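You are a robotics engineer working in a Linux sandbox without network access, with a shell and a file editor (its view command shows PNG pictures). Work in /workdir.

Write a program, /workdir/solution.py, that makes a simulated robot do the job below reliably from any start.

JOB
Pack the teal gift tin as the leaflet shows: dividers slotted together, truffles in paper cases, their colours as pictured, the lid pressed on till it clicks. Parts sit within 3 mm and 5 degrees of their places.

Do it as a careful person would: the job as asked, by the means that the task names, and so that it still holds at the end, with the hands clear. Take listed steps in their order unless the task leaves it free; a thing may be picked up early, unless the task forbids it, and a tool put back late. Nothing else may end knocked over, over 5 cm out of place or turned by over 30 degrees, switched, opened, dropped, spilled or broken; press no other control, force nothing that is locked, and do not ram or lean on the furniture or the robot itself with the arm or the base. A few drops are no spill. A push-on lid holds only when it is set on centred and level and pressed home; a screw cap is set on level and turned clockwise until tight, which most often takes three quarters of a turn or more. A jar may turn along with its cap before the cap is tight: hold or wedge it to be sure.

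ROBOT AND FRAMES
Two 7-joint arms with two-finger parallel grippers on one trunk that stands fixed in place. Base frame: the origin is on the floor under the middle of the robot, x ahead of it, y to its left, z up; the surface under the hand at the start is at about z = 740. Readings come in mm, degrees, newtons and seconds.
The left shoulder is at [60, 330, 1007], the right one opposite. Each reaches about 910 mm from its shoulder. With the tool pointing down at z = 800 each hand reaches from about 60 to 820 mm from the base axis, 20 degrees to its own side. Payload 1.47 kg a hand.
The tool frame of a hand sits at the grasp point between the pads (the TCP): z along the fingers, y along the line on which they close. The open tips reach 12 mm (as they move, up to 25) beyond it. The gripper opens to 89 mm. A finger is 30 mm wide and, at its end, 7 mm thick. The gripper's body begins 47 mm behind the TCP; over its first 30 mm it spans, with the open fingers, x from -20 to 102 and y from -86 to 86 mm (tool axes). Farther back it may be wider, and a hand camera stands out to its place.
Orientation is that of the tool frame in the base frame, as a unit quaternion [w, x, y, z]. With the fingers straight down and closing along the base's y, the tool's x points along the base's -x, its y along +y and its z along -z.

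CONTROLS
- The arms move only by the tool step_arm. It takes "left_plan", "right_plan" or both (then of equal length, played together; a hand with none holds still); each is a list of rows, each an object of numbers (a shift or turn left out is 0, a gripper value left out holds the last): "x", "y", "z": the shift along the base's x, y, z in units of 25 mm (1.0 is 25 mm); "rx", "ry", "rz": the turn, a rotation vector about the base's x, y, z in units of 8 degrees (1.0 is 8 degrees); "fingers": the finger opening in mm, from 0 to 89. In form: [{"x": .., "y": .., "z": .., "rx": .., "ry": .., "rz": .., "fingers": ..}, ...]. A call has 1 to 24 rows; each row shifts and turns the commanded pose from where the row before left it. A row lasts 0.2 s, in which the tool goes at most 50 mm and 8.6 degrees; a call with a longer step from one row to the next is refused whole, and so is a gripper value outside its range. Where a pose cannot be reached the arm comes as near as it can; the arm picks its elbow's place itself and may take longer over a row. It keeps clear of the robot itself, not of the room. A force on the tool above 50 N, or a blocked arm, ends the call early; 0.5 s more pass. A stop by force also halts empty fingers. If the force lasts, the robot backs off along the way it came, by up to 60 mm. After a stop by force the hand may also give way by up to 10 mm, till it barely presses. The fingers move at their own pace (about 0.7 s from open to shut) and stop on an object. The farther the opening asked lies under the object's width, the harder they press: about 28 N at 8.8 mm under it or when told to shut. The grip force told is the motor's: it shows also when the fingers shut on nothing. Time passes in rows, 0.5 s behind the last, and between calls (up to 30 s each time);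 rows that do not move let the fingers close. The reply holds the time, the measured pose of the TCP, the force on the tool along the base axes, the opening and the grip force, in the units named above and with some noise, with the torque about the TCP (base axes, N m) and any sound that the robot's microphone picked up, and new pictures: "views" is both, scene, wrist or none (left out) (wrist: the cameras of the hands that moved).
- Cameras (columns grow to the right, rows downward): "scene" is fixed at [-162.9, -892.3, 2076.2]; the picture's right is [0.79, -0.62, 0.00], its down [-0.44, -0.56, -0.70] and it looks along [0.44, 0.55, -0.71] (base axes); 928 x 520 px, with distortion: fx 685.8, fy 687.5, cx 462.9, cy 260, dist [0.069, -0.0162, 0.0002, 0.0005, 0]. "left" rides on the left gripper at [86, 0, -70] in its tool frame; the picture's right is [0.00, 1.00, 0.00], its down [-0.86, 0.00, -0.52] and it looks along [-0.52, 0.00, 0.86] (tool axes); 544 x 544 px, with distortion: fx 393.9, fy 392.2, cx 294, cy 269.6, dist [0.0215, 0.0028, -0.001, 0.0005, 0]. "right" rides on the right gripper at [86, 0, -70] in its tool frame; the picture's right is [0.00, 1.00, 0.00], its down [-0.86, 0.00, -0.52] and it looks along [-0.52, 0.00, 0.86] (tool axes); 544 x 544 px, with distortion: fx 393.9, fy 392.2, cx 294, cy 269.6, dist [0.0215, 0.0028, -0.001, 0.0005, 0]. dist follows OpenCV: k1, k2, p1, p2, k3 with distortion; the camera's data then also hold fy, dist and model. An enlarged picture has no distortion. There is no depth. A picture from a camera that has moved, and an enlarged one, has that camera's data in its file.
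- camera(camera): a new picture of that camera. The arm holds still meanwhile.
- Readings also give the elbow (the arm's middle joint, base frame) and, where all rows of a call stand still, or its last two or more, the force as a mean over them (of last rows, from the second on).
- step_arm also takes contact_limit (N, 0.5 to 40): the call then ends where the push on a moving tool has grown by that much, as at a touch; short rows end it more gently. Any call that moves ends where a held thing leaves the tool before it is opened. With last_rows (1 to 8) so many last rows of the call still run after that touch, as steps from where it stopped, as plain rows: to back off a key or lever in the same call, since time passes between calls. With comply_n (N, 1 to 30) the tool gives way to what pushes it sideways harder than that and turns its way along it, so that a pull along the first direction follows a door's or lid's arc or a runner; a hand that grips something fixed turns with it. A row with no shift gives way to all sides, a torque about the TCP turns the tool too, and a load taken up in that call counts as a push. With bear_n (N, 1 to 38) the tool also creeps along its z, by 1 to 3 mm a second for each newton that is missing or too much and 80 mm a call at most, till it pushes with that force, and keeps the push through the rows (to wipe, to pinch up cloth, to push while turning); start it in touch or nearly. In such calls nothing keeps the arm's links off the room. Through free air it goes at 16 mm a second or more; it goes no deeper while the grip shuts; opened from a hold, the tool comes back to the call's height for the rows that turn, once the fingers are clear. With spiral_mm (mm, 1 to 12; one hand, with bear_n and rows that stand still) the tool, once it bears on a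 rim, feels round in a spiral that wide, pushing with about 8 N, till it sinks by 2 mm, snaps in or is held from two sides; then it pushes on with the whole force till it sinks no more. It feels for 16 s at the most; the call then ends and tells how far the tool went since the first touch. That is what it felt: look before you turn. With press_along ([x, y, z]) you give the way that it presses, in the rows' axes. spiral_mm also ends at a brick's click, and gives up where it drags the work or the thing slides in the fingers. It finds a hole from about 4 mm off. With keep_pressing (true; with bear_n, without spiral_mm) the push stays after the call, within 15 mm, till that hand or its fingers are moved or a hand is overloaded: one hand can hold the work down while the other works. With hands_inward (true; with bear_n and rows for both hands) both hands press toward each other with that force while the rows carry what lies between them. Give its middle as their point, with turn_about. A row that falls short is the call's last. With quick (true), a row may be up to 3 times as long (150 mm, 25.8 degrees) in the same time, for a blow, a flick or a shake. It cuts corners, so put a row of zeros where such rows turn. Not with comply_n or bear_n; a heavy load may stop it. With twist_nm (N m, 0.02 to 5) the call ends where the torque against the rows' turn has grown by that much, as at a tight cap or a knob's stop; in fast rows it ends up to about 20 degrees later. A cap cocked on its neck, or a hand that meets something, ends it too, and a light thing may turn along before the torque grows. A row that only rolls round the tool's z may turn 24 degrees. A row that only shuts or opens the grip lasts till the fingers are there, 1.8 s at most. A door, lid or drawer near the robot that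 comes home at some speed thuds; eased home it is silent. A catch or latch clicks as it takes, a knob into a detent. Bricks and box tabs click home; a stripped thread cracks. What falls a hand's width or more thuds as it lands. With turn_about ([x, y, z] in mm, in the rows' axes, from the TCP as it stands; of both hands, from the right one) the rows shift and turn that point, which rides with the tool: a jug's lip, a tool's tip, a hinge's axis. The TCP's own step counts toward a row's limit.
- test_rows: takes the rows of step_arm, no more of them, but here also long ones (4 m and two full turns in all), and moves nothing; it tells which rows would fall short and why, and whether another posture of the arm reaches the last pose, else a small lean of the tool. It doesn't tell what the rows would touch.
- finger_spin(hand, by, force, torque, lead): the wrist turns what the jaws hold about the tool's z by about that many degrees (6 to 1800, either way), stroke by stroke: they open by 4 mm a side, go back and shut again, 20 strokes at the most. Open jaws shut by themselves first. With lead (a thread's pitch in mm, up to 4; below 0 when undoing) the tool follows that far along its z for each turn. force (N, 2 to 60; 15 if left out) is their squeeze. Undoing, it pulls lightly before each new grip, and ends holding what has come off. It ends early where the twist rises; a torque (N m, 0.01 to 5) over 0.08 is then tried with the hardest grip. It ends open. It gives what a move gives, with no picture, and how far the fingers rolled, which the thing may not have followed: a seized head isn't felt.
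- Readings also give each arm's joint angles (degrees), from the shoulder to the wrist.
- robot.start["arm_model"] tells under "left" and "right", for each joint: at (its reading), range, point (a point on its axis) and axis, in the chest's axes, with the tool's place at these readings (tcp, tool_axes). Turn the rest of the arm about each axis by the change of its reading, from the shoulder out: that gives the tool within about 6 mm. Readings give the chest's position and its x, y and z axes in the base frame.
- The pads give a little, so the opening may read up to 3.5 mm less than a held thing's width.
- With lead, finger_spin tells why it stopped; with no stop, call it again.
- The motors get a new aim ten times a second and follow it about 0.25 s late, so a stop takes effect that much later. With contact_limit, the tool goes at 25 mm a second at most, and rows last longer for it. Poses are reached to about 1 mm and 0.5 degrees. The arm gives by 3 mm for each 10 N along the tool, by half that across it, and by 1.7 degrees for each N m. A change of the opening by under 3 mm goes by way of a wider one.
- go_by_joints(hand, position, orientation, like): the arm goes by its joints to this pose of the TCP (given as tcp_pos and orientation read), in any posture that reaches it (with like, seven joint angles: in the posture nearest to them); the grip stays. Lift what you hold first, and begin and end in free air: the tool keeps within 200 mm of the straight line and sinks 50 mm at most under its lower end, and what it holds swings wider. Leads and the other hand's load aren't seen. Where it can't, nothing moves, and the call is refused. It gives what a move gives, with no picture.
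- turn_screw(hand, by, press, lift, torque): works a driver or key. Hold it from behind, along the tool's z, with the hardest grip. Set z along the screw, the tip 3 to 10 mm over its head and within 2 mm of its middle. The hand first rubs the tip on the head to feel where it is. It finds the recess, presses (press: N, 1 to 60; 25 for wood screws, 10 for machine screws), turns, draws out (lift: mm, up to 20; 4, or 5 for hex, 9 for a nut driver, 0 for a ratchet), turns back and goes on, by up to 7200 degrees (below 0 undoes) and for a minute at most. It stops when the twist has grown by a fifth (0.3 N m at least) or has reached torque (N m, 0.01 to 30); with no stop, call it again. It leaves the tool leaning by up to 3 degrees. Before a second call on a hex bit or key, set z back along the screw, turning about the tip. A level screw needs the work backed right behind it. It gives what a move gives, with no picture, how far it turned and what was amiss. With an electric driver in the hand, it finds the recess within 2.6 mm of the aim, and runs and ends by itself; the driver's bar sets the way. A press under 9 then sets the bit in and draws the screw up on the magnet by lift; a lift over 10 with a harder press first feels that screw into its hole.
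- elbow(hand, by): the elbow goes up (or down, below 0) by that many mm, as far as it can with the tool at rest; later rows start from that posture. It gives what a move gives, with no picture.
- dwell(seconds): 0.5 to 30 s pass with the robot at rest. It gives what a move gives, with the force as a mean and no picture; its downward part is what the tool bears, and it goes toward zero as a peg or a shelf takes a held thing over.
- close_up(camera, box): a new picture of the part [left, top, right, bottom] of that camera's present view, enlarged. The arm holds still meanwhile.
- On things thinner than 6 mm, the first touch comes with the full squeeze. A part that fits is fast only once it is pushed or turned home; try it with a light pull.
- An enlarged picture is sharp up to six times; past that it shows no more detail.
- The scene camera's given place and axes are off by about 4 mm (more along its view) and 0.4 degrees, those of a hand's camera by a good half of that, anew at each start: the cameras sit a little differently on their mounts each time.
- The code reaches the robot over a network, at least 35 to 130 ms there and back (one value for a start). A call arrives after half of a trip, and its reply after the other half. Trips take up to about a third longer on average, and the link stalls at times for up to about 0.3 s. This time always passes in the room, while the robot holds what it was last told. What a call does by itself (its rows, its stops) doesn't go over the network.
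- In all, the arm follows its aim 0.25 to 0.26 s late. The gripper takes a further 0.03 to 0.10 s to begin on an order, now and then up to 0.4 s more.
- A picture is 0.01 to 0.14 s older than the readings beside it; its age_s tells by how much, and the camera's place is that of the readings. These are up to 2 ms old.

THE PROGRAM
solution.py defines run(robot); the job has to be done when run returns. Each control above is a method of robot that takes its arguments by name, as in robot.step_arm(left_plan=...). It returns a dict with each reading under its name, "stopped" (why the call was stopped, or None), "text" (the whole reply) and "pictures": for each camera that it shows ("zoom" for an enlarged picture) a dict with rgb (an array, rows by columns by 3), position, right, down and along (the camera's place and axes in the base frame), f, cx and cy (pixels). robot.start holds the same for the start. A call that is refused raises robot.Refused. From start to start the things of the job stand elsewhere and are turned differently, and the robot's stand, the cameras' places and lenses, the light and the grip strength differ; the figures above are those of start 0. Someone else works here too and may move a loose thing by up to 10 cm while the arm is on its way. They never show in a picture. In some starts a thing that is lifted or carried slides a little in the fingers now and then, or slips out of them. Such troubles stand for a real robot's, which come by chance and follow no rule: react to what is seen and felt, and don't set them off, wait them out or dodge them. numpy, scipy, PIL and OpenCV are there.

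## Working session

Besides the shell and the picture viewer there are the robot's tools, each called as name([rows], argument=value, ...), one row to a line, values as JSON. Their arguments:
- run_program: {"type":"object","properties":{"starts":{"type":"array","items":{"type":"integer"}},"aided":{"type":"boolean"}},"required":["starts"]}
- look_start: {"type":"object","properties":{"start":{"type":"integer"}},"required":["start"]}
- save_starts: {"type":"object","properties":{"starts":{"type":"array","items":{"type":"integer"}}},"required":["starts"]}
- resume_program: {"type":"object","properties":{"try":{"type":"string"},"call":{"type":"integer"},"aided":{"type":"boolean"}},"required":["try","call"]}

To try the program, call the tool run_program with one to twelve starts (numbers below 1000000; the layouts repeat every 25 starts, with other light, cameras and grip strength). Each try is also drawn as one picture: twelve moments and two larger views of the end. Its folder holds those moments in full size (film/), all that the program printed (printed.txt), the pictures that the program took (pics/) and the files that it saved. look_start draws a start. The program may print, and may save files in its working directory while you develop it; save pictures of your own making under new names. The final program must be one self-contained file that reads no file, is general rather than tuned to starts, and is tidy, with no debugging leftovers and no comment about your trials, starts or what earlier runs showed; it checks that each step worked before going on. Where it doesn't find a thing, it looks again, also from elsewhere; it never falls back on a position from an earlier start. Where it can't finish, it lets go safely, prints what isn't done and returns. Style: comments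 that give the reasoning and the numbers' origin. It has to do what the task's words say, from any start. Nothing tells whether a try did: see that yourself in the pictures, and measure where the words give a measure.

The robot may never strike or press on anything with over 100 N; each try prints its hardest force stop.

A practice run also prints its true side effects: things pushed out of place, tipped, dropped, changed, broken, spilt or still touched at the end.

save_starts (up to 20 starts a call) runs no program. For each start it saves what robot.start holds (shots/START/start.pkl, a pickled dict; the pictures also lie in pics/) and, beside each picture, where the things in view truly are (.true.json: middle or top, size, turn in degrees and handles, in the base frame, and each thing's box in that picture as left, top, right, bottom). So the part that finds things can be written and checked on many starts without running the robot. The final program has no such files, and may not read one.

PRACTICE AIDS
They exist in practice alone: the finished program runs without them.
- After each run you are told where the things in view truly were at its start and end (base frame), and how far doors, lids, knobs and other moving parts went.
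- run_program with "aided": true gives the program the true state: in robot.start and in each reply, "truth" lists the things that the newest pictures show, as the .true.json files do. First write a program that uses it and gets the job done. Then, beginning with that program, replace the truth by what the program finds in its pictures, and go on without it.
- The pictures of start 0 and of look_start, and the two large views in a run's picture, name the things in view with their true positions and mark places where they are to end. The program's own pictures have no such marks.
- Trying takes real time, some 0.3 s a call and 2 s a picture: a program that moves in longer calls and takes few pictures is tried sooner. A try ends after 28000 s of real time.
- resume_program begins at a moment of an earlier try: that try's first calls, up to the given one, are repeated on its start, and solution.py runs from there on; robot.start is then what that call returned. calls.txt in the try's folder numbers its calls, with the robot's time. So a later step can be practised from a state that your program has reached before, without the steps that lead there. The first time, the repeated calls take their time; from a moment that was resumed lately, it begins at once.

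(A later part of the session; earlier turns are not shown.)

```bash
cd /workdir && ls keep src dev && diff -r keep/src_v1 src | head -300
```

```text
dev:
base.py
boards.pkl
build.sh
check.py
col.pkl
col2.pkl
dbg.py
e1.py
e2.py
e3.py
e4.py
e5.py
e6.py
e7.py
fill.pkl
fl.py
held_set.py
kin.py
leafcheck.py
lib.py
log.py
mk_col.py
mk_fill.py
mont.py
resume.sh
show.py
sub.py
summ.py
t_board.py
t_cal.py
t_case.py
t_cell.py
t_col.py
t_drop.py
t_fall.py
t_held.py
t_kin.py
t_need.py
t_ov.py
t_plan.py
t_res.py
t_sig.py
t_spot.py
t_tin.py
t_x.py
x_case.py
x_drop.py
x_drop2.py
x_drop3.py
x_elbow.py
x_ins.py
x_resume.py
x_scoop.py
x_settle.py
x_tr.py

keep:
final_v1.py
src_v1

src:
a_head.py
c_view.py
d_things.py
e_arm.py
f_table.py
g_dividers.py
h_cases.py
i_truffles.py
j_lid.py
k_run.py
diff -r keep/src_v1/f_table.py src/f_table.py
158,159c158,160
<     def chart(self):
<         """Note from the survey where the board lies, and tell how far points on it are from anything but the tin."""
---
>     def chart(self, but=None):
>         """Note from the survey where the board lies, and tell how far points are from the things on it; below 0 they
>         are inside one. The tin is left out, and so is `but`, a pose with a half length and width."""
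176c177,179
<         room = ndimage.distance_transform_edt(~taken) * step
---
>         if but is not None:
>             taken &= np.any(np.abs(but[0].into(points)[..., :2]) > but[1], axis=-1)
>         room = (ndimage.distance_transform_edt(~taken) - ndimage.distance_transform_edt(taken)) * step
diff -r keep/src_v1/g_dividers.py src/g_dividers.py
13,15c13,16
< def along_card(hand, frames, opening=0.):
<     """The hand's pose with its fingertips at one of these frames. To reach far it leans about the card's length."""
<     for lean in range(0, 28, 2):
---
> def along_card(hand, frames, opening, most):
>     """The hand's pose with its fingertips at one of these frames, or None. To reach far it leans about the card's
>     length, by `most` degrees at the most."""
>     for lean in range(0, most + 1, 2):
20d20
<     raise Trouble('the card is out of reach')
82c82,85
<         grasp = along_card(hand, [Pose(way.out(spot), yawed(way.yaw)) for way in both_ways(card)])
---
>         grasp = along_card(hand, [Pose(way.out(spot), yawed(way.yaw)) for way in both_ways(card)], 0, 26)
>         if grasp is None:
>             self.draw_out(hand, card)
>             raise Trouble('the card was out of reach')
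104c107,109
<             grasp = along_card(hand, [end.shifted(-4 * end.R[:, 2])], CARD_HEIGHT)
---
>             grasp = along_card(hand, [end.shifted(-4 * end.R[:, 2])], CARD_HEIGHT, 2)
>             if grasp is None:               # with more lean, one finger would pass over the card
>                 continue
116c121
<         raise Trouble('the fingers missed the fallen card')
---
>         raise Trouble('the fallen card could not be taken where it lay')
119,127c124,139
<         """Rest the fingertips on a card that is hemmed in, and draw it toward open ground; off the holder, lengthwise."""
<         table, room = self.table, self.table.chart()
<         outline = Pose(card.p, yawed(card.yaw)).out(rectangle(self.length / 2, 35, 0, spacing=8.)[:, :3])
< 
<         def space(yaw):
<             points = outline + 40 * yawed(yaw)[:, 0]
<             return np.minimum.reduce([room(points), table.off_tin(points), table.inside(points)]).clip(max=15).sum()
<         yaw = max(card.yaw + np.arange(0, 360, 45 if card.p[2] < BOARD + 10 else 180), key=space)
<         rest = pitched(hand, card.p + 10 * yawed(yaw)[:, 0], 0, hand.outward(card.p, (yaw, yaw + 180))[:1])
---
>         """Rest the fingertips on a card that is hemmed in or far off, and draw it toward open ground within reach."""
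>         table, flat = self.table, Pose(card.p, yawed(card.yaw))
>         room = table.chart(but=(flat, [self.length / 2 + 4, CARD_HEIGHT / 2 + 4]))
>         outline = flat.out(rectangle(self.length / 2, CARD_HEIGHT / 2, 0, spacing=6.)[:, :3])
>         rest = pitched(hand, card.p, 0, hand.outward(card.p, (card.yaw, card.yaw + 180))[:1])
> 
>         def space(move):
>             points, side = outline + move, np.sign(table.inside(card.p))        # it can't cross the board's edge
>             return np.minimum.reduce([room(points), table.off_tin(points), side * table.inside(points) + 6])
> 
>         def merit(move):
>             bump = min(0, *(space(share * move).min() for share in np.arange(0.1, 1.05, 0.1)))
>             too_far = max(hand.distance(card.p + move) + 30 - hand.span, 0)
>             return space(move).clip(max=25).mean() + bump - too_far / 5 - np.linalg.norm(move) / 30
>         moves = [far * yawed(card.yaw + aside)[:, 0] for far in (30, 60, 90, 130) for aside in range(0, 360, 15)]
>         move = next(move for move in sorted(moves, key=merit, reverse=True) if hand.reaches(rest.shifted(move)))
131c143
<         hand.shift(40 * yawed(yaw)[:, 0], step=4, bear=4)
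---
>         hand.shift(move, step=6, bear=4)
diff -r keep/src_v1/k_run.py src/k_run.py
14c14
<     while tries[left[0]] < 10:
---
>     while tries[left[0]] < 12:
24c24
<             tries[left[0]] += 4 * isinstance(trouble, Lost)     # the table has been searched twice over by then
---
>             tries[left[0]] += 5 * isinstance(trouble, Lost)     # the table has been searched twice over by then
```

```bash
cd /workdir && cp keep/final_v1.py solution.py && cat src/g_dividers.py && cat src/k_run.py
```

```text
PINCH = 9.                                  # the fingertips go this far down a card
OFF_MIDDLE = {LONG: 0., SHORT: 24.}         # a short card is held beside its slot, so the fingers miss the long one


def both_ways(pose):
    return [pose, pose @ Pose([0, 0, 0], yawed(180))]


def holds_card(hand):
    return 0.8 < hand.width < 2.8


def along_card(hand, frames, opening, most):
    """The hand's pose with its fingertips at one of these frames, or None. To reach far it leans about the card's
    length, by `most` degrees at the most."""
    for lean in range(0, most + 1, 2):
        for frame in frames:
            grasp = frame @ at_tips(np.zeros(3), tool(0, roll=-np.sign(frame.into(hand.chain.shoulder)[1]) * lean), opening)
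            if hand.reaches(grasp, raised(grasp), grasp.shifted(15 * UP)):
                return grasp


def cards(view, near, half):
    """Where to look for a card: in the holder first, then wherever one may have fallen."""
    score, holder = spot_holder(view, near, half - 40)
    return [(1 + score, holder.p)] * int(score > 0.45) + spot_lying(view, near, half)


class Divider:
    """A step: one card goes into the tin. The long one slides into the end ribs, a short one onto its slot."""

    def __init__(self, table, name, length, x, yaw):
        self.table, self.name, self.length = table, name, length
        self.place = Pose([x, 0, TIN_FLOOR + CARD_HEIGHT / 2], yawed(yaw))
        self.card, self.inserted, self.flush, self.skew_limit = None, False, False, 2.

    @property
    def seat(self):
        return self.table.tin @ self.place

    def done(self, view):
        pose, share = spot_standing(view, self.seat.p, self.length, 4, self.seat.yaw + np.arange(-20, 20.1, 0.8))
        self.card = pose if share > 0.5 else None
        if self.flush and (self.card is None or abs(self.skew) < self.skew_limit):
            self.skew_limit = 3.5
            return True
        return False

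    @property
    def skew(self):
        return wrap(self.card.yaw - self.seat.yaw, 180)

    def work(self):
        if self.card is None and not self.inserted:
            hand, card = self.table.find('divider', cards, self.examine, keep=True)
            self.insert(*(self.take if card.tilt < 55 else self.hand_over)(hand, card))
        elif not self.flush:
            self.press(self.table.station(self.table.busy))
        else:
            self.straighten(self.table.station(self.table.busy))

    def examine(self, p):
        """One picture settles a card in its holder; a fallen one takes two more."""
        if self.table.on_leaflet(p):
            return None
        hand = self.table.station(self.table.nearest(p)[0])
        view = hand.look_down(p, 250, 120)
        score, holder = spot_holder(view, p, 30)
        if score > 0.35:
            card, share = spot_standing(view, holder.p + 5.5 * UP, self.length, 42, holder.yaw + np.arange(-6, 6.1, 0.6))
            if share > 0.82:                # a short card makes two thirds of a long one
                return hand, card
        for _, middle in spot_lying(view, p, 70)[:2]:
            if self.table.off_tin(middle) > 0 and not self.table.on_leaflet(middle):
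                card, share = fit_fallen([hand.look_down(middle, 250, 120, slant=s) for s in (0, 24)], middle, self.length)
                if share > 0.7:
                    return hand, card

    def take(self, hand, card):
        """Pinch a standing card by its top edge."""
        spot, opening = np.array([-OFF_MIDDLE[self.length], 0, CARD_HEIGHT / 2 - PINCH]), 14 + card.tilt / 3
        grasp = along_card(hand, [Pose(way.out(spot), yawed(way.yaw)) for way in both_ways(card)], 0, 26)
        if grasp is None:
            self.draw_out(hand, card)
            raise Trouble('the card was out of reach')
        hand.travel(raised(grasp), fingers=opening)
        if hand.approach(grasp, PINCH + 4) < 3 and 2.8 < hand.grip(0) < 5:
            hand.grip(opening)              # two cards: one has dropped beside its neighbour, and stands 8 mm higher
            hand.shift((PINCH + 1.5) * UP, step=5)
            hand.grip(0)
        if not holds_card(hand):
            hand.release(opening)
            if card.tilt > 0 and self.table.off_tin(card.p) > 0:
                self.draw_out(hand, card)
            raise Trouble('the fingers missed the card')
        # The pads turn the card into their plane; its slope and its place along its length stay as they were.
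        card = max(both_ways(card), key=lambda way: way.R[:, 0] @ grasp.R[:, 0])
        R = NATURAL @ turn([0, -np.degrees(np.arcsin(card.R[2, 0])), 0])
        held = Pose([hand.pose.into(card.out(spot))[0], 0, tip_length(0)] - R @ spot, R)
        hand.lift(10)
        return hand, held

    def scoop(self, hand, card):
        """Take a flat card across its width, at an end, with the camera pointing off that end."""
        for way in sorted(both_ways(card), key=lambda way: hand.distance(way.out([self.length / 2, 0, 0]))):
            end = way.nudged([self.length / 2 - 2, 0, 0, -90 * np.sign(way.R[2, 1]), 0, 0])
            grasp = along_card(hand, [end.shifted(-4 * end.R[:, 2])], CARD_HEIGHT, 2)
            if grasp is None:               # with more lean, one finger would pass over the card
                continue
            hand.travel(raised(grasp), fingers=CARD_HEIGHT + 8)
            missing = hand.approach(grasp, 10, touch=1.5)
            if 1.5 < missing < 8:           # the fingers ride up on so thin a thing unless they bear on the ground
                hand.move(hand.aim, bear=4)
                hand.move(hand.aim, bear=4, fingers=CARD_HEIGHT - 6)
            if missing < 8 and abs(hand.grip(CARD_HEIGHT - 6) - CARD_HEIGHT) < 2.5:
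                held = hand.pose.inverse() @ way
                hand.lift(CARD_HEIGHT + 8)
                return held
            hand.release(CARD_HEIGHT + 8)
        self.draw_out(hand, card)
        raise Trouble('the fallen card could not be taken where it lay')

    def draw_out(self, hand, card):
        """Rest the fingertips on a card that is hemmed in or far off, and draw it toward open ground within reach."""
        table, flat = self.table, Pose(card.p, yawed(card.yaw))
        room = table.chart(but=(flat, [self.length / 2 + 4, CARD_HEIGHT / 2 + 4]))
        outline = flat.out(rectangle(self.length / 2, CARD_HEIGHT / 2, 0, spacing=6.)[:, :3])
        rest = pitched(hand, card.p, 0, hand.outward(card.p, (card.yaw, card.yaw + 180))[:1])

        def space(move):
            points, side = outline + move, np.sign(table.inside(card.p))        # it can't cross the board's edge
            return np.minimum.reduce([room(points), table.off_tin(points), side * table.inside(points) + 6])

        def merit(move):
            bump = min(0, *(space(share * move).min() for share in np.arange(0.1, 1.05, 0.1)))
            too_far = max(hand.distance(card.p + move) + 30 - hand.span, 0)
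            return space(move).clip(max=25).mean() + bump - too_far / 5 - np.linalg.norm(move) / 30
        moves = [far * yawed(card.yaw + aside)[:, 0] for far in (30, 60, 90, 130) for aside in range(0, 360, 15)]
        move = next(move for move in sorted(moves, key=merit, reverse=True) if hand.reaches(rest.shifted(move)))
        hand.travel(raised(rest), fingers=0)
        hand.approach(rest, touch=1.5, beyond=4)
        hand.move(hand.aim, bear=4)
        hand.shift(move, step=6, bear=4)
        hand.shift(20 * UP)

    def hand_over(self, giver, card):
        """The other hand pinches the faces of a scooped card. The hands lean 45 degrees each way, back to back."""
        table = self.table
        taker = table.station(table.other(giver))
        spot = table.free_spot(taker, table.tin.p)
        held = self.scoop(table.use(giver), card)
        card = min(both_ways(Pose([520, 0, 875], turn([-45 * np.sign(taker.chain.shoulder[1]), 0, 0]))),
                   key=lambda way: (way @ held.inverse()).R[2, 2])
        giver.travel(card @ held.inverse())
        giver.check(giver.width > CARD_HEIGHT - 4)
        grasp = card @ at_tips(np.array([-OFF_MIDDLE[self.length], 0, CARD_HEIGHT / 2 - PINCH]), tool(180))
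        back = grasp.nudged([0, 0, -100, 0, 0, 0])
        taker.travel(back, fingers=30)
        taker.move(grasp, step=10, touch=3)
        if not 0.8 < taker.grip(0) < 6:     # till the giver lets go, the card may sit askew between the pads
            taker.move(back, step=10, fingers=30)
            taker.park()
            raise Trouble('the hand-over failed')
        giver.load, taker.load = None, (at_tips(spot + (CARD_HEIGHT - PINCH + 1) * UP, tool(0)), 10)
        giver.grip(CARD_HEIGHT + 14)
        giver.move(giver.aim.nudged([0, 0, -100, 0, 0, 0]), step=20)
        return table.use(taker), grasp.inverse() @ card

    def watch(self, hand, held):
        """The hand's own camera sees the card edge on, so the other one tells how it sits in the fingers.

        It looks from 60 degrees off the vertical, to have the teal wall behind the card and not the card-like floor.
        """
        viewer, card = self.table.other(hand), hand.pose @ held
        yaws = sorted(hand.chain.azimuth(card.p) + np.arange(-117, 118, 6), key=lambda yaw: -abs(wrap(yaw - card.yaw, 180)))
        yaw = next((yaw for yaw in yaws if viewer.reaches(viewer.vantage(card.p, 265, yaw, 60))), None)
        if yaw is None:
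            return held
        aside = wrap(yaw - card.yaw - 90, 180)
        if abs(aside) > 40:                 # the camera can't get in front of the card, so the card turns toward it
            hand.travel(Pose(card.p, yawed(aside - 30 * np.sign(aside)) @ card.R) @ held.inverse())
        viewer.travel(viewer.vantage(card.p, 265, yaw, 60), fingers=89)
        view = viewer.look(card.p - 15 * UP, 115)
        fit([view], tin_outline, self.table.tin, np.zeros(6), [3, 1.5], mount_slack=[1, 1, 1, 0, 0, 0])
        card, share = spot_held(view, hand.pose @ held, self.length, hand.pose)
        viewer.park()
        return hand.pose.inverse() @ card if share > 0.35 else held

    def insert(self, hand, held):
        """A card has half a millimetre of play at each end, so the hand gives way to the rim, ribs and slots."""
        drop = TIN_RIM - TIN_FLOOR
        for bias in (0, 0, 0.8, -0.8, 0, 1.5, -1.5, 0):
            def goal():
                return min((way @ held.inverse() for way in both_ways(self.seat.nudged([bias, 0, 0, 0, 0, 0]))),
                           key=lambda pose: abs(wrap(pose.yaw - hand.chain.azimuth(pose.p) - 3)))
            hand.travel(goal().shifted((drop + 32) * UP))
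            hand.check(holds_card(hand))
            if not self.table.follow_tin(hand)[0]:
                continue
            held = self.watch(hand, held)
            hand.move(goal().shifted((drop + 20) * UP))
            if hand.approach(goal().shifted((drop + 3) * UP), 0.) < 2:
                hand.shift(-(drop + 3) * UP, step=3, touch=7, give=1)
            missing = hand.pose.p[2] - goal().p[2]
            if missing < (8 if self.length == LONG else 15):        # ribs or slot have it; the rest is pressed home
                hand.release()
                self.inserted = True
                return
            hand.shift((drop + 10 - missing) * UP, step=5)
        raise Trouble('the card will not go in')

    def press(self, hand):
        """Press on both halves with shut fingers; where they stop tells whether the card is down."""
        reach, stops = (52 if self.length == LONG else 26), []
        R = tool(hand.outward(self.seat.p, (self.seat.yaw + 90, self.seat.yaw - 90))[0])
        hand.travel(raised(at_tips(self.seat.out([reach, 0, 0]), R)), fingers=0)
        if not self.table.follow_tin(hand)[0]:
            return
        for x in (reach, -reach):
            goal = at_tips(self.seat.out([x, 0, CARD_HEIGHT / 2]), R)
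            hand.move(goal.shifted(28 * UP))
            hand.move(goal.shifted(-4 * UP), step=3, touch=7)
            stops.append(hand.pose.p[2] - goal.p[2])
            hand.shift((28 - stops[-1]) * UP)
        self.inserted, self.flush = max(stops) > -2.5, np.abs(stops).max() < 1.8
        if max(stops) > 20 and self.card is not None:       # one end rests on the tin's rim, so it has to come out again
            slope = np.degrees(np.arctan2(stops[0] - stops[1], 2 * reach))
            top = Pose(self.card.p + (CARD_HEIGHT / 2 + np.mean(stops)) * UP, self.seat.R @ turn([0, -slope, 0]))
            self.insert(*self.take(hand, top.nudged([0, 0, -CARD_HEIGHT / 2, 0, 0, 0])))

    def straighten(self, hand):
        """Nothing but its slot holds a short card, so it can swivel. Shut fingers rest on its top edge, where they
        clear the truffles, and swing it back about the slot."""
        skew = self.skew

        def rest(angle):
            way = min(both_ways(self.seat), key=lambda way: abs(wrap(way.yaw - hand.chain.azimuth(way.p))))
            return at_tips(way.nudged([0, 0, 0, 0, 0, angle]).out([-28, 0, CARD_HEIGHT / 2]), tool(way.yaw + angle))
        hand.travel(raised(rest(skew)), fingers=0)
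        if self.table.follow_tin(hand)[0]:
            hand.approach(rest(skew), 5, touch=1.5, beyond=2)
            hand.move(hand.aim, bear=3)
            hand.move(rest(0) @ rest(skew).inverse() @ hand.aim, step=1, bear=3)
            hand.shift(15 * UP, step=5)
def plan(table):
    """The leaflet's steps, in its order."""
    dividers = [Divider(table, 'the long divider', LONG, 0, 0), Divider(table, 'the first short divider', SHORT, 26, 90),
                Divider(table, 'the second short divider', SHORT, -26, 90)]
    cases = [Case(table, f'paper case {n}', cell) for n, (cell, _) in enumerate(CELLS, 1)]
    truffles = [Truffle(table, f'truffle {n} ({kind})', case, kind)
                for n, (case, (_, kind)) in enumerate(zip(cases, CELLS), 1)]
    return dividers + cases + truffles + [Lid(table)]


def pack(table, steps, left):
    """Look into the tin, work on the first step that isn't done, and look again. `left` keeps what remains to do."""
    lid, tries = steps[-1], dict.fromkeys(steps, 0)
    while tries[left[0]] < 12:
        try:
            table.busy.put_back()
            view = table.inspect()
            due = next((step for step in ([lid] if lid.covers(view) else steps) if not step.done(view)), None)
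            if due is None:
                return
            left[:] = steps[steps.index(due):]
            due.work()
        except Trouble as trouble:
            tries[left[0]] += 5 * isinstance(trouble, Lost)     # the table has been searched twice over by then
            print(f'{left[0].name}: {trouble}')
        tries[left[0]] += 1
    raise Trouble(f'{left[0].name} did not work out')


def run(robot):
    table = Table(robot)
    steps = plan(table)
    left = steps[:]
    try:
        table.find_tin()
        table.chart()
        table.station(table.left)
        for hand in table.hands[::-1]:
            table.calibrate(hand)
        pack(table, steps, left)
        print('The tin is packed.')
    except Trouble as trouble:
        print(f'Stopped: {trouble}. Not done:', ', '.join(step.name for step in left))
    for hand in (table.busy, table.other(table.busy)):
        for act in (hand.put_back, hand.park):
            try:
                act()
            except Trouble as trouble:
                print(f'Clearing the {hand.name} hand: {trouble}')
```

```bash
cd /workdir && cat src/f_table.py && cat dev/x_drop3.py dev/x_resume.py dev/build.sh dev/lib.py dev/show.py
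```

```text
# The tin's six cells lie on a 52 mm grid. Seen from above with the tin's length from left to right, the leaflet
# shows pistachio, coconut, dark in the far row and the reverse in the near one: the same from either side.
CELLS = [(np.array([x, y, TIN_FLOOR]), kind) for y, kinds in ((26.2, ('pistachio', 'coconut', 'dark')),
                                                              (-26.2, ('dark', 'coconut', 'pistachio')))
         for x, kind in zip((-52.2, 0, 52.2), kinds)]
MIDDLES = np.array([cell for cell, _ in CELLS])


class Table:
    """The two hands, what they have seen of the table, and the tin on it."""

    def __init__(self, robot):
        self.hands = self.left, self.right = Hand(robot, 'left'), Hand(robot, 'right')
        self.busy = self.left
        self.tin = self.board = None
        self.views, self.surveys, self.leads = [], 0, {}
        self.truffles_begun = False
        for hand in self.hands:
            hand.jump(hand.home)

    def other(self, hand):
        return self.right if hand is self.left else self.left

    def use(self, hand):
        """Make room for a hand by parking the other one."""
        self.other(hand).park()
        self.busy = hand
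        return hand

    def nearest(self, p):
        return sorted(self.hands, key=lambda hand: hand.distance(p))

    def survey(self):
        """Look the whole table over from 430 mm up, each time from other places.

        A view spans 590 mm, but only the 200 mm between the fingers reach the near edge, hence the close spacing.
        """
        x, aside = ((620, 0), (540, -60), (650, 25))[self.surveys % 3]
        self.surveys += 1
        self.views, self.leads = [], {}
        for hand, ys in ((self.right, (-75, -240)), (self.left, (90, 255, 400))):
            for y in ys:
                self.use(hand).travel(hand.vantage(np.array([x, y + aside, BOARD]), 430, 0), fingers=89)
                self.views.append(hand.look())

    def off_tin(self, p):
        """How far points are outside the tin; below 0 they are inside."""
        beyond = np.abs(self.tin.into(p)[..., :2]) - [81, 55]
        return np.linalg.norm(np.maximum(beyond, 0), axis=-1) + np.minimum(beyond.max(-1), 0)

    def carry_round(self, hand, cell, R):
        """Go round the tin, 30 mm off its walls, to a cell's side, so that a part that slips won't fall into another."""
        (x, y, _), side = self.tin.into(hand.tips), 85 * np.sign(cell[1])
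        end = np.copysign(111, x + cell[0])
        corners = [] if y / side > 0.8 else [(end, side)] if abs(x) > 100 else [(end, -side), (end, side)]
        for point in corners + [(cell[0], side)]:
            pose = raised(Pose(self.tin.out([*point, 0]), R))
            if hand.reaches(pose):
                hand.travel(pose)

    def inside(self, p):
        """How far points are inside the board's edge."""
        return (BOARD_HALF - np.abs(p[..., :2] - self.board)).min(-1)

    def ground(self, p):
        return BOARD if self.inside(p) > 0 else COUNTER

    def on_leaflet(self, p):
        return p[0] > self.board[0] + BOARD_HALF[0]

    def within_bounds(self, p):
        """The counter is free in front of the board and to its right. Walls stand some 180 mm behind it and to its
        left, from which the hand has to keep 130 mm."""
        return np.all((-BOARD_HALF - [230, 200] < p[:2] - self.board) & (p[:2] - self.board < BOARD_HALF + 50))

    def spotted(self, spot):
        """What `spot` finds outside the tin in the survey's pictures, as (score, place, ...), best first."""
        return distinct([find for view in self.views for find in spot(view, view.camera.p, 260)
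                         if self.off_tin(find[1]) > 0 and self.within_bounds(find[1])], 25)

    def find(self, name, spot, examine, keep=False):
        """Follow up the survey's leads till one bears a close look; survey anew when they run out."""
        for fresh in range(3):
            if fresh:
                self.survey()
            if name not in self.leads:
                self.leads[name] = self.spotted(spot)
            leads = self.leads[name]
            while leads:
                lead = leads.pop(0)
                found = examine(lead[1])
                if found is not None:
                    leads[:0] = [lead] * keep
                    return found
        raise Lost(f'no {name} is to be seen')

    def find_tin(self):
        """Look round about where the tin was, then over the whole table."""
        for fresh in range(4):
            if fresh or self.tin is None:
                self.survey()
                self.tin = max((find for view in self.views for find in tins(view)), key=lambda find: find[0])[1]
            hand = self.use(self.nearest(self.tin.p)[0])
            pose, share = spot_tin(hand.look_down(self.tin.p + TIN_RIM * UP, 330, 210), self.tin.p, 110)
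            if share > 0.6:
                self.tin = pose
                return
        raise Trouble('the tin is not to be seen')

    def track_tin(self, view):
        """Update the tin's place from a picture; False if it isn't where it was."""
        pose, share = fit([view], tin_outline, self.tin, [2, 2, 0, 0, 0, 1.5], [4, 2, 1.2])
        if share > 0.55:
            self.tin = pose
        return share > 0.55

    def follow_tin(self, hand):
        """Look for the tin from where the hand hovers. True if it has stayed put, else find it for the next try."""
        view, before = hand.look(), self.tin
        if not self.track_tin(view):
            self.tin, share = spot_tin(view, before.p, 110)
            if share < 0.6:
                hand.shift(100 * UP)
                self.tin, share = spot_tin(hand.look(), before.p, 110)
            if share < 0.6:
                self.tin = before
                raise Trouble('the tin has gone from under the hand')
        return before.gap(self.tin)[0] < 6 and before.gap(self.tin)[1] < 4, view

    def inspect(self):
        """A picture of the tin from straight above, where no wall hides any of the cells."""
        for _ in range(3):
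            view = self.use(self.busy).look_down(self.tin.p + 25 * UP, 250, 112)
            if self.track_tin(view):
                return view
            self.find_tin()
        raise Trouble('the tin cannot be measured')

    def calibrate(self, hand):
        """The camera sits a few mm off its told place. Views from all round the tin agree only for its true place."""
        for enough in (0.85, 0.75, 0.6):
            self.use(hand)
            target, views = self.tin.p + 25 * UP, []
            for aside, distance, slant in ((-135, 210, 31), (-90, 260, 0), (-45, 190, 31), (0, 260, 0), (45, 230, 45),
                                           (90, 260, 0), (135, 190, 31)):
                pose = hand.vantage(target, distance, hand.chain.azimuth(target) + aside, slant)
                if hand.reaches(pose):
                    hand.travel(pose, fingers=89)
                    views.append(hand.look(target, 125))
            pose, share = fit(views, lambda eye: tin_outline(eye, empty=True), self.tin, [9, 9, 0.2, 0.4, 0.4, 5],
                              [7, 4, 2, 1.2, 1.2], mount_slack=[4, 4, 7, 0.5, 0.5, 0.5])
            if share > enough and len(views) > 3:
                self.tin, hand.mount = pose, views[0].told.inverse() @ views[0].camera
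                return
            self.find_tin()
        raise Trouble(f'the {hand.name} camera cannot be calibrated')

    def chart(self, but=None):
        """Note from the survey where the board lies, and tell how far points are from the things on it; below 0 they
        are inside one. The tin is left out, and so is `but`, a pose with a half length and width."""
        step, points = 4., grid([620, 80, BOARD], 600, 4.)
        seen, bare = np.zeros((2,) + points.shape[:2], bool)
        for view in self.views:
            visible = view.sees(points)
            for height in (0, TIN_RIM / 2, TIN_RIM):
                visible &= self.off_tin(points + (view.camera.p - points) * height / (view.camera.p[2] - BOARD)) > 8
            seen |= visible
            bare |= visible & (view.at(wood, points) > 0.5)
        # A sheen on the counter may pass for wood here and there, so the board is fitted as a whole.
        cover = ndimage.uniform_filter(2. * bare - seen, (2 * BOARD_HALF[::-1] / step + 1).astype(int), mode='constant')
        self.board = points[np.unravel_index(cover.argmax(), cover.shape)][:2]
        taken = ndimage.binary_opening(seen & ~ndimage.binary_opening(bare) & (self.inside(points) > 8), np.ones((2, 2)))
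        for _, p in self.spotted(spot_cases):
            taken |= np.linalg.norm(points - p, axis=-1) < CASE_RIM + 3
        for _, _, lid in self.spotted(lids)[:1]:
            taken |= np.all(np.abs(lid.into(points)[..., :2]) < [86, 60], axis=-1)
        if but is not None:
            taken &= np.any(np.abs(but[0].into(points)[..., :2]) > but[1], axis=-1)
        room = (ndimage.distance_transform_edt(~taken) - ndimage.distance_transform_edt(taken)) * step
        return lambda p: ndimage.map_coordinates(room, np.atleast_2d(p - points[0, 0]).T[1::-1] / step, order=1)

    def free_spot(self, hand, near):
        """A bare place on the board, within easy reach of a hand, to set something down."""
        room = self.chart()
        points = grid([600, 80, BOARD], 400, 8.).reshape(-1, 3)
        space = np.minimum(room(points), self.off_tin(points))
        merit = (np.minimum(space, 60) + 2 * np.minimum(self.inside(points), 30) - np.maximum(hand.distance(points) - 540, 0) / 4
                 - np.linalg.norm(points - near, axis=1) / 30)
        return points[merit.argmax()]

    def suits(self, hand, tin, margin=0.):
        """The tin must stand on the board, as it tilts where it overhangs, with every cell within the hand's reach."""
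        return (hand.distance(tin.out(MIDDLES)).max() < hand.span - margin
                and self.inside(tin.out(MIDDLES * [1.35, 1.7, 0])).min() > margin)

    def station(self, hand):
        """See that the tin stands where this hand can work in it."""
        for _ in range(3):
            if self.suits(hand, self.tin):
                break
            self.survey()
            plan = self.plan_tin(hand, self.chart())
            if plan is None:
                break
            try:
                self.move_tin(*plan)
            except Trouble as trouble:
                print('Moving the tin:', trouble)
                self.busy.grip(16)
            self.find_tin()
        return self.use(hand)

    def plan_tin(self, hand, room):
        """The nearest place that suits, and how high to lift the tin: clear of the board's edge, or over the cases."""
        body = np.vstack([rectangle(81 * s, 55 * s, 0, spacing=8.)[:, :3] for s in (1, 0.7, 0.4)])
        moves = [(x, y, yaw) for x in range(-160, 161, 8) for y in range(-200, 201, 8) for yaw in range(-90, 91, 10)]
        least, over = min(room(self.tin.out(body)).min() - 2, 6), None
        for x, y, yaw in sorted(moves, key=lambda move: np.hypot(*move[:2]) + 1.5 * abs(move[2])):
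            def place(share):
                return Pose(self.tin.p + share * np.array([x, y, 0]), yawed(share * yaw) @ self.tin.R)
            goal = place(1)
            if self.suits(hand, goal, 10) and room(goal.out(body)).min() > 10:
                if all(room(place(share).out(body)).min() > least for share in np.arange(0.05, 1, 0.05)):
                    return goal, 10.
                over = over or (goal, 30.)
        return over

    def move_tin(self, goal, lift):
        """Pinch the middle of a long wall, which no divider meets."""
        holds = [at_tips(np.array([0, side * 53.5, TIN_RIM - 10]), tool(yaw)) for side in (1, -1) for yaw in (0, 180)]
        ease, hand, hold = max(((min(hand.chain.ease(pose.p, pose.R) for pose in (raised(self.tin @ hold), raised(goal @ hold))),
                                 hand, hold) for hand in self.hands for hold in holds), key=lambda option: option[0])
        if ease < 0:
            raise Trouble('no wall is within reach')
        self.use(hand).travel(raised(self.tin @ hold), fingers=22)
        if hand.approach(self.tin @ hold) > 4 or not 1 < hand.grip(0) < 6:
            raise Trouble('the fingers missed the wall')
        hand.shift(lift * UP, step=5)
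        hand.move((goal @ hold).shifted(lift * UP), step=5, touch=6)
        hand.shift(-(lift + 2) * UP, step=3, touch=2.5)
        hand.grip(14)
        self.tin = goal


def lids(view, near, half):
    pose, share = spot_lid(view, near, BOARD, half - 60)
    frame = pose.out(rectangle(*FRAME[:2], LID_TOP)[:, :3])
    score = share * view.sees(frame).mean()
    return [(score, pose.p, pose)] if score > 0.15 else []


def tins(view):
    pose, share = spot_tin(view, view.camera.p, 180)
    return [(share * view.sees(pose.out(rectangle(79.5, 53.5, TIN_RIM)[:, :3])).mean(), pose)]

# forced drops of the cards right over the holder, as natural slips come
def holder_truth():
    return [(t['name'][:6],t['centre'],t['yaw'],t['tilt']) for t in _S['truth'] if 'holder' in t['name']]
_ff=fit_fallen
def fit_fallen(*a):
    r=_ff(*a); log('##',holder_truth()); return r
_sh=Hand.shift
def sh(h,d,**k):
    if k.get('step')==6: log('## DRAG',fmt(np.array(d,float)))
    return _sh(h,d,**k)
Hand.shift=sh
def _run(robot):
    table=Table(robot); steps=plan(table)
    rng=np.random.default_rng(int(abs(robot.start['left_tcp_pos'][0])*10)+SEED)
    table.find_tin(); table.chart(); table.station(table.left); table.calibrate(table.right); table.calibrate(table.left)
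    lift0=Hand.lift; dropped=set()
    def lift(h,release):
        import inspect
        step=inspect.currentframe().f_back.f_locals.get('self')
        if step.name in dropped or release!=10: return lift0(h,release)
        dropped.add(step.name)
        h.shift(10*UP,step=5); z=rng.uniform(15,50); h.shift(-h.aim.R[:,2]*z,step=20)
        d=np.array([rng.uniform(*(LONG_DX if step.length==LONG else (-12,12))),rng.uniform(-8,8),0])
        if h.reaches(h.aim.shifted(d)): h.shift(d)
        h.grip(7); log('DROP',z,d); h.check(False)
    Hand.lift=lift
    class No:
        name='end'
        def covers(s,v): return False
        def done(s,v): return True
    steps=steps[:NCARDS]+[No()]
    try: pack(table,steps,steps[:]); print('ok')
    except Trouble as t: print('stopped',t)
    for hand in table.hands: hand.put_back(); hand.park()

# resume with the state of an earlier run
def resumed_table(robot):
    R='/workdir/runs/@RUN@'
    import glob
    m={}
    for f in sorted(glob.glob(R+'/v???.pkl'))[:@VIEW@]:
        d=pickle.load(open(f,'rb')); m[d['name']]=d
    now=robot.start
    robot.start=pickle.load(open('/workdir/shots/@START@/start.pkl','rb'))
    init=Hand.__init__
    def hi(h,r,name): init(h,r,name); h.read(now); h.aim=h.pose; h.mount,h.balance=Pose(*m[name]['mount']),m[name]['balance']
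    Hand.__init__=hi
    table=Table(robot)
    table.tin=Pose(*d['tin']); table.survey(); table.chart()
    return table
def _run(robot):
    table=resumed_table(robot)
    table.truffles_begun=True; table.busy=table.right
    steps=plan(table)
    for s in steps[:3]: s.inserted=s.flush=True
    left=steps[:]
    try: pack(table,steps,left); print('packed')
    except Trouble as t: print('Stopped',t)
    for h in table.hands: h.put_back(); h.park()
#!/bin/bash
# build.sh [final] [extra files]
cd /workdir
python3 - "$@" <<'P'
import sys,glob
parts=[open(f).read().strip('\n') for f in sorted(glob.glob('src/*.py'))]
s='\n\n\n'.join(parts)+'\n'
args=sys.argv[1:]
if 'final' not in args: s+=open('dev/log.py').read()+''.join(open(a).read() for a in args)
open('solution.py','w').write(s); compile(s,'solution.py','exec'); print(len(s.split('\n')),'lines')
P
python3 -m pyflakes solution.py 2>/dev/null | head
import glob,pickle,sys,time,os
for f in sorted(glob.glob('/workdir/src/*.py')): exec(compile(open(f).read(),f,'exec'))
np.set_printoptions(suppress=True,precision=2,linewidth=170)
TOLD=Pose([85.6,0,-69.6],np.array([[0,1,0],unit([-0.855,0,-0.518]),unit([-0.518,0,0.855])]).T)
def load(path,mount=LEVEL,balance=1.,opening=89):
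    p,r=pickle.load(open(path if path.endswith('.pkl') else path+'.pkl','rb'))
    v=View(p,mount,LEVEL,opening,balance); v.hand=v.told@TOLD.inverse(); v.reply=r; v.name=path
    return v
def true(run,name):
    return [t for k,t in pickle.load(open(run+'/things.pkl','rb')).items() if name in k[0]]
def draw(view,pose,outline,im=None,col=(255,0,255)):
    im=np.clip(view.rgb,0,255).astype(np.uint8).copy() if im is None else im
    for s,_,_ in outline(pose.into(view.camera.p)):
        for u in view.project(pose.out(s[:,:3])): cv2.circle(im,(int(round(u[0])),int(round(u[1]))),0,col,-1)
    return im
def sheet(ims,nc,name,size=None):
    ims=[cv2.resize(i,(size,size),interpolation=cv2.INTER_AREA) if size else i for i in ims]
    ims=[np.dstack([i]*3) if i.ndim==2 else i for i in ims]
    ims=[np.clip(i,0,255).astype(np.uint8) for i in ims]
    while len(ims)%nc: ims.append(ims[0]*0)
    cv2.imwrite('/workdir/v/%s.png'%name,np.vstack([np.hstack(ims[i:i+nc]) for i in range(0,len(ims),nc)])[:,:,::-1])
def dataset(run):
    """balance and mount per hand"""
    f=run+'/cal.pkl'
    if os.path.exists(f): return {h:(Pose(*m),b) for h,(m,b) in pickle.load(open(f,'rb')).items()}
    out={}
    for h,names in (('left',['s0','s1']),('right',['s2'])):
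        B=white_balance([pickle.load(open(run+'/%s.pkl'%n,'rb'))[0] for n in names])
        if h=='left': p0,_=spot_tin(load(run+'/s1',balance=B),[580,80],200)
        vs=[load(g,balance=B) for g in sorted(glob.glob(run+'/tin_%s?.pkl'%h))]
        t=bool(true(run,'gift')[0]['tilt'])
        p,sh=fit(vs,lambda e:tin_outline(e,True),p0,[9,9,2 if t else .2,3*t,3*t,5],[7,4,2,1.2,1.2],[3,3,3,.4,.4,.4])
        out[h]=(vs[0].told.inverse()@vs[0].camera,B)
    pickle.dump({h:((m.p,m.R),b) for h,(m,b) in out.items()},open(f,'wb')); return out
def near_true(run,name,p):
    return min(true(run,name),key=lambda t:np.linalg.norm(np.array(t['centre'])-p))
def V(run,n):
    run=run if os.path.isdir(run) else sorted(glob.glob('/workdir/runs/*'+run))[-1]
    d=pickle.load(open(run+'/v%03d.pkl'%n,'rb')); T=Pose(*d['told'])
    v=View(dict(rgb=cv2.imdecode(d['jpg'],1)[:,:,::-1],f=d['f'],cx=d['centre'][0],cy=d['centre'][1],position=T.p,right=T.R[:,0],down=T.R[:,1],along=T.R[:,2]),Pose(*d['mount']),Pose(*d['hand']),d['opening'],d['balance'])
    v.truth=d['truth']; v.n=n; v.tin=d['tin'] and Pose(*d['tin']); v.name=d['name']; return v
exec(open('/workdir/dev/lib.py').read())
# show.py ncols size run:n,n,n ...
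ims=[]
for a in sys.argv[3:]:
    run,ns=a.split(':')
    for n in ns.split(','):
        im=cv2.resize(np.clip(255*(V(run,int(n)).rgb/255)**.8,0,255).astype(np.uint8),(int(sys.argv[2]),)*2,interpolation=cv2.INTER_AREA); cv2.putText(im,run+':'+n,(4,14),0,.45,(255,255,0),1); ims.append(im)
sheet(ims,int(sys.argv[1]),'a')
```

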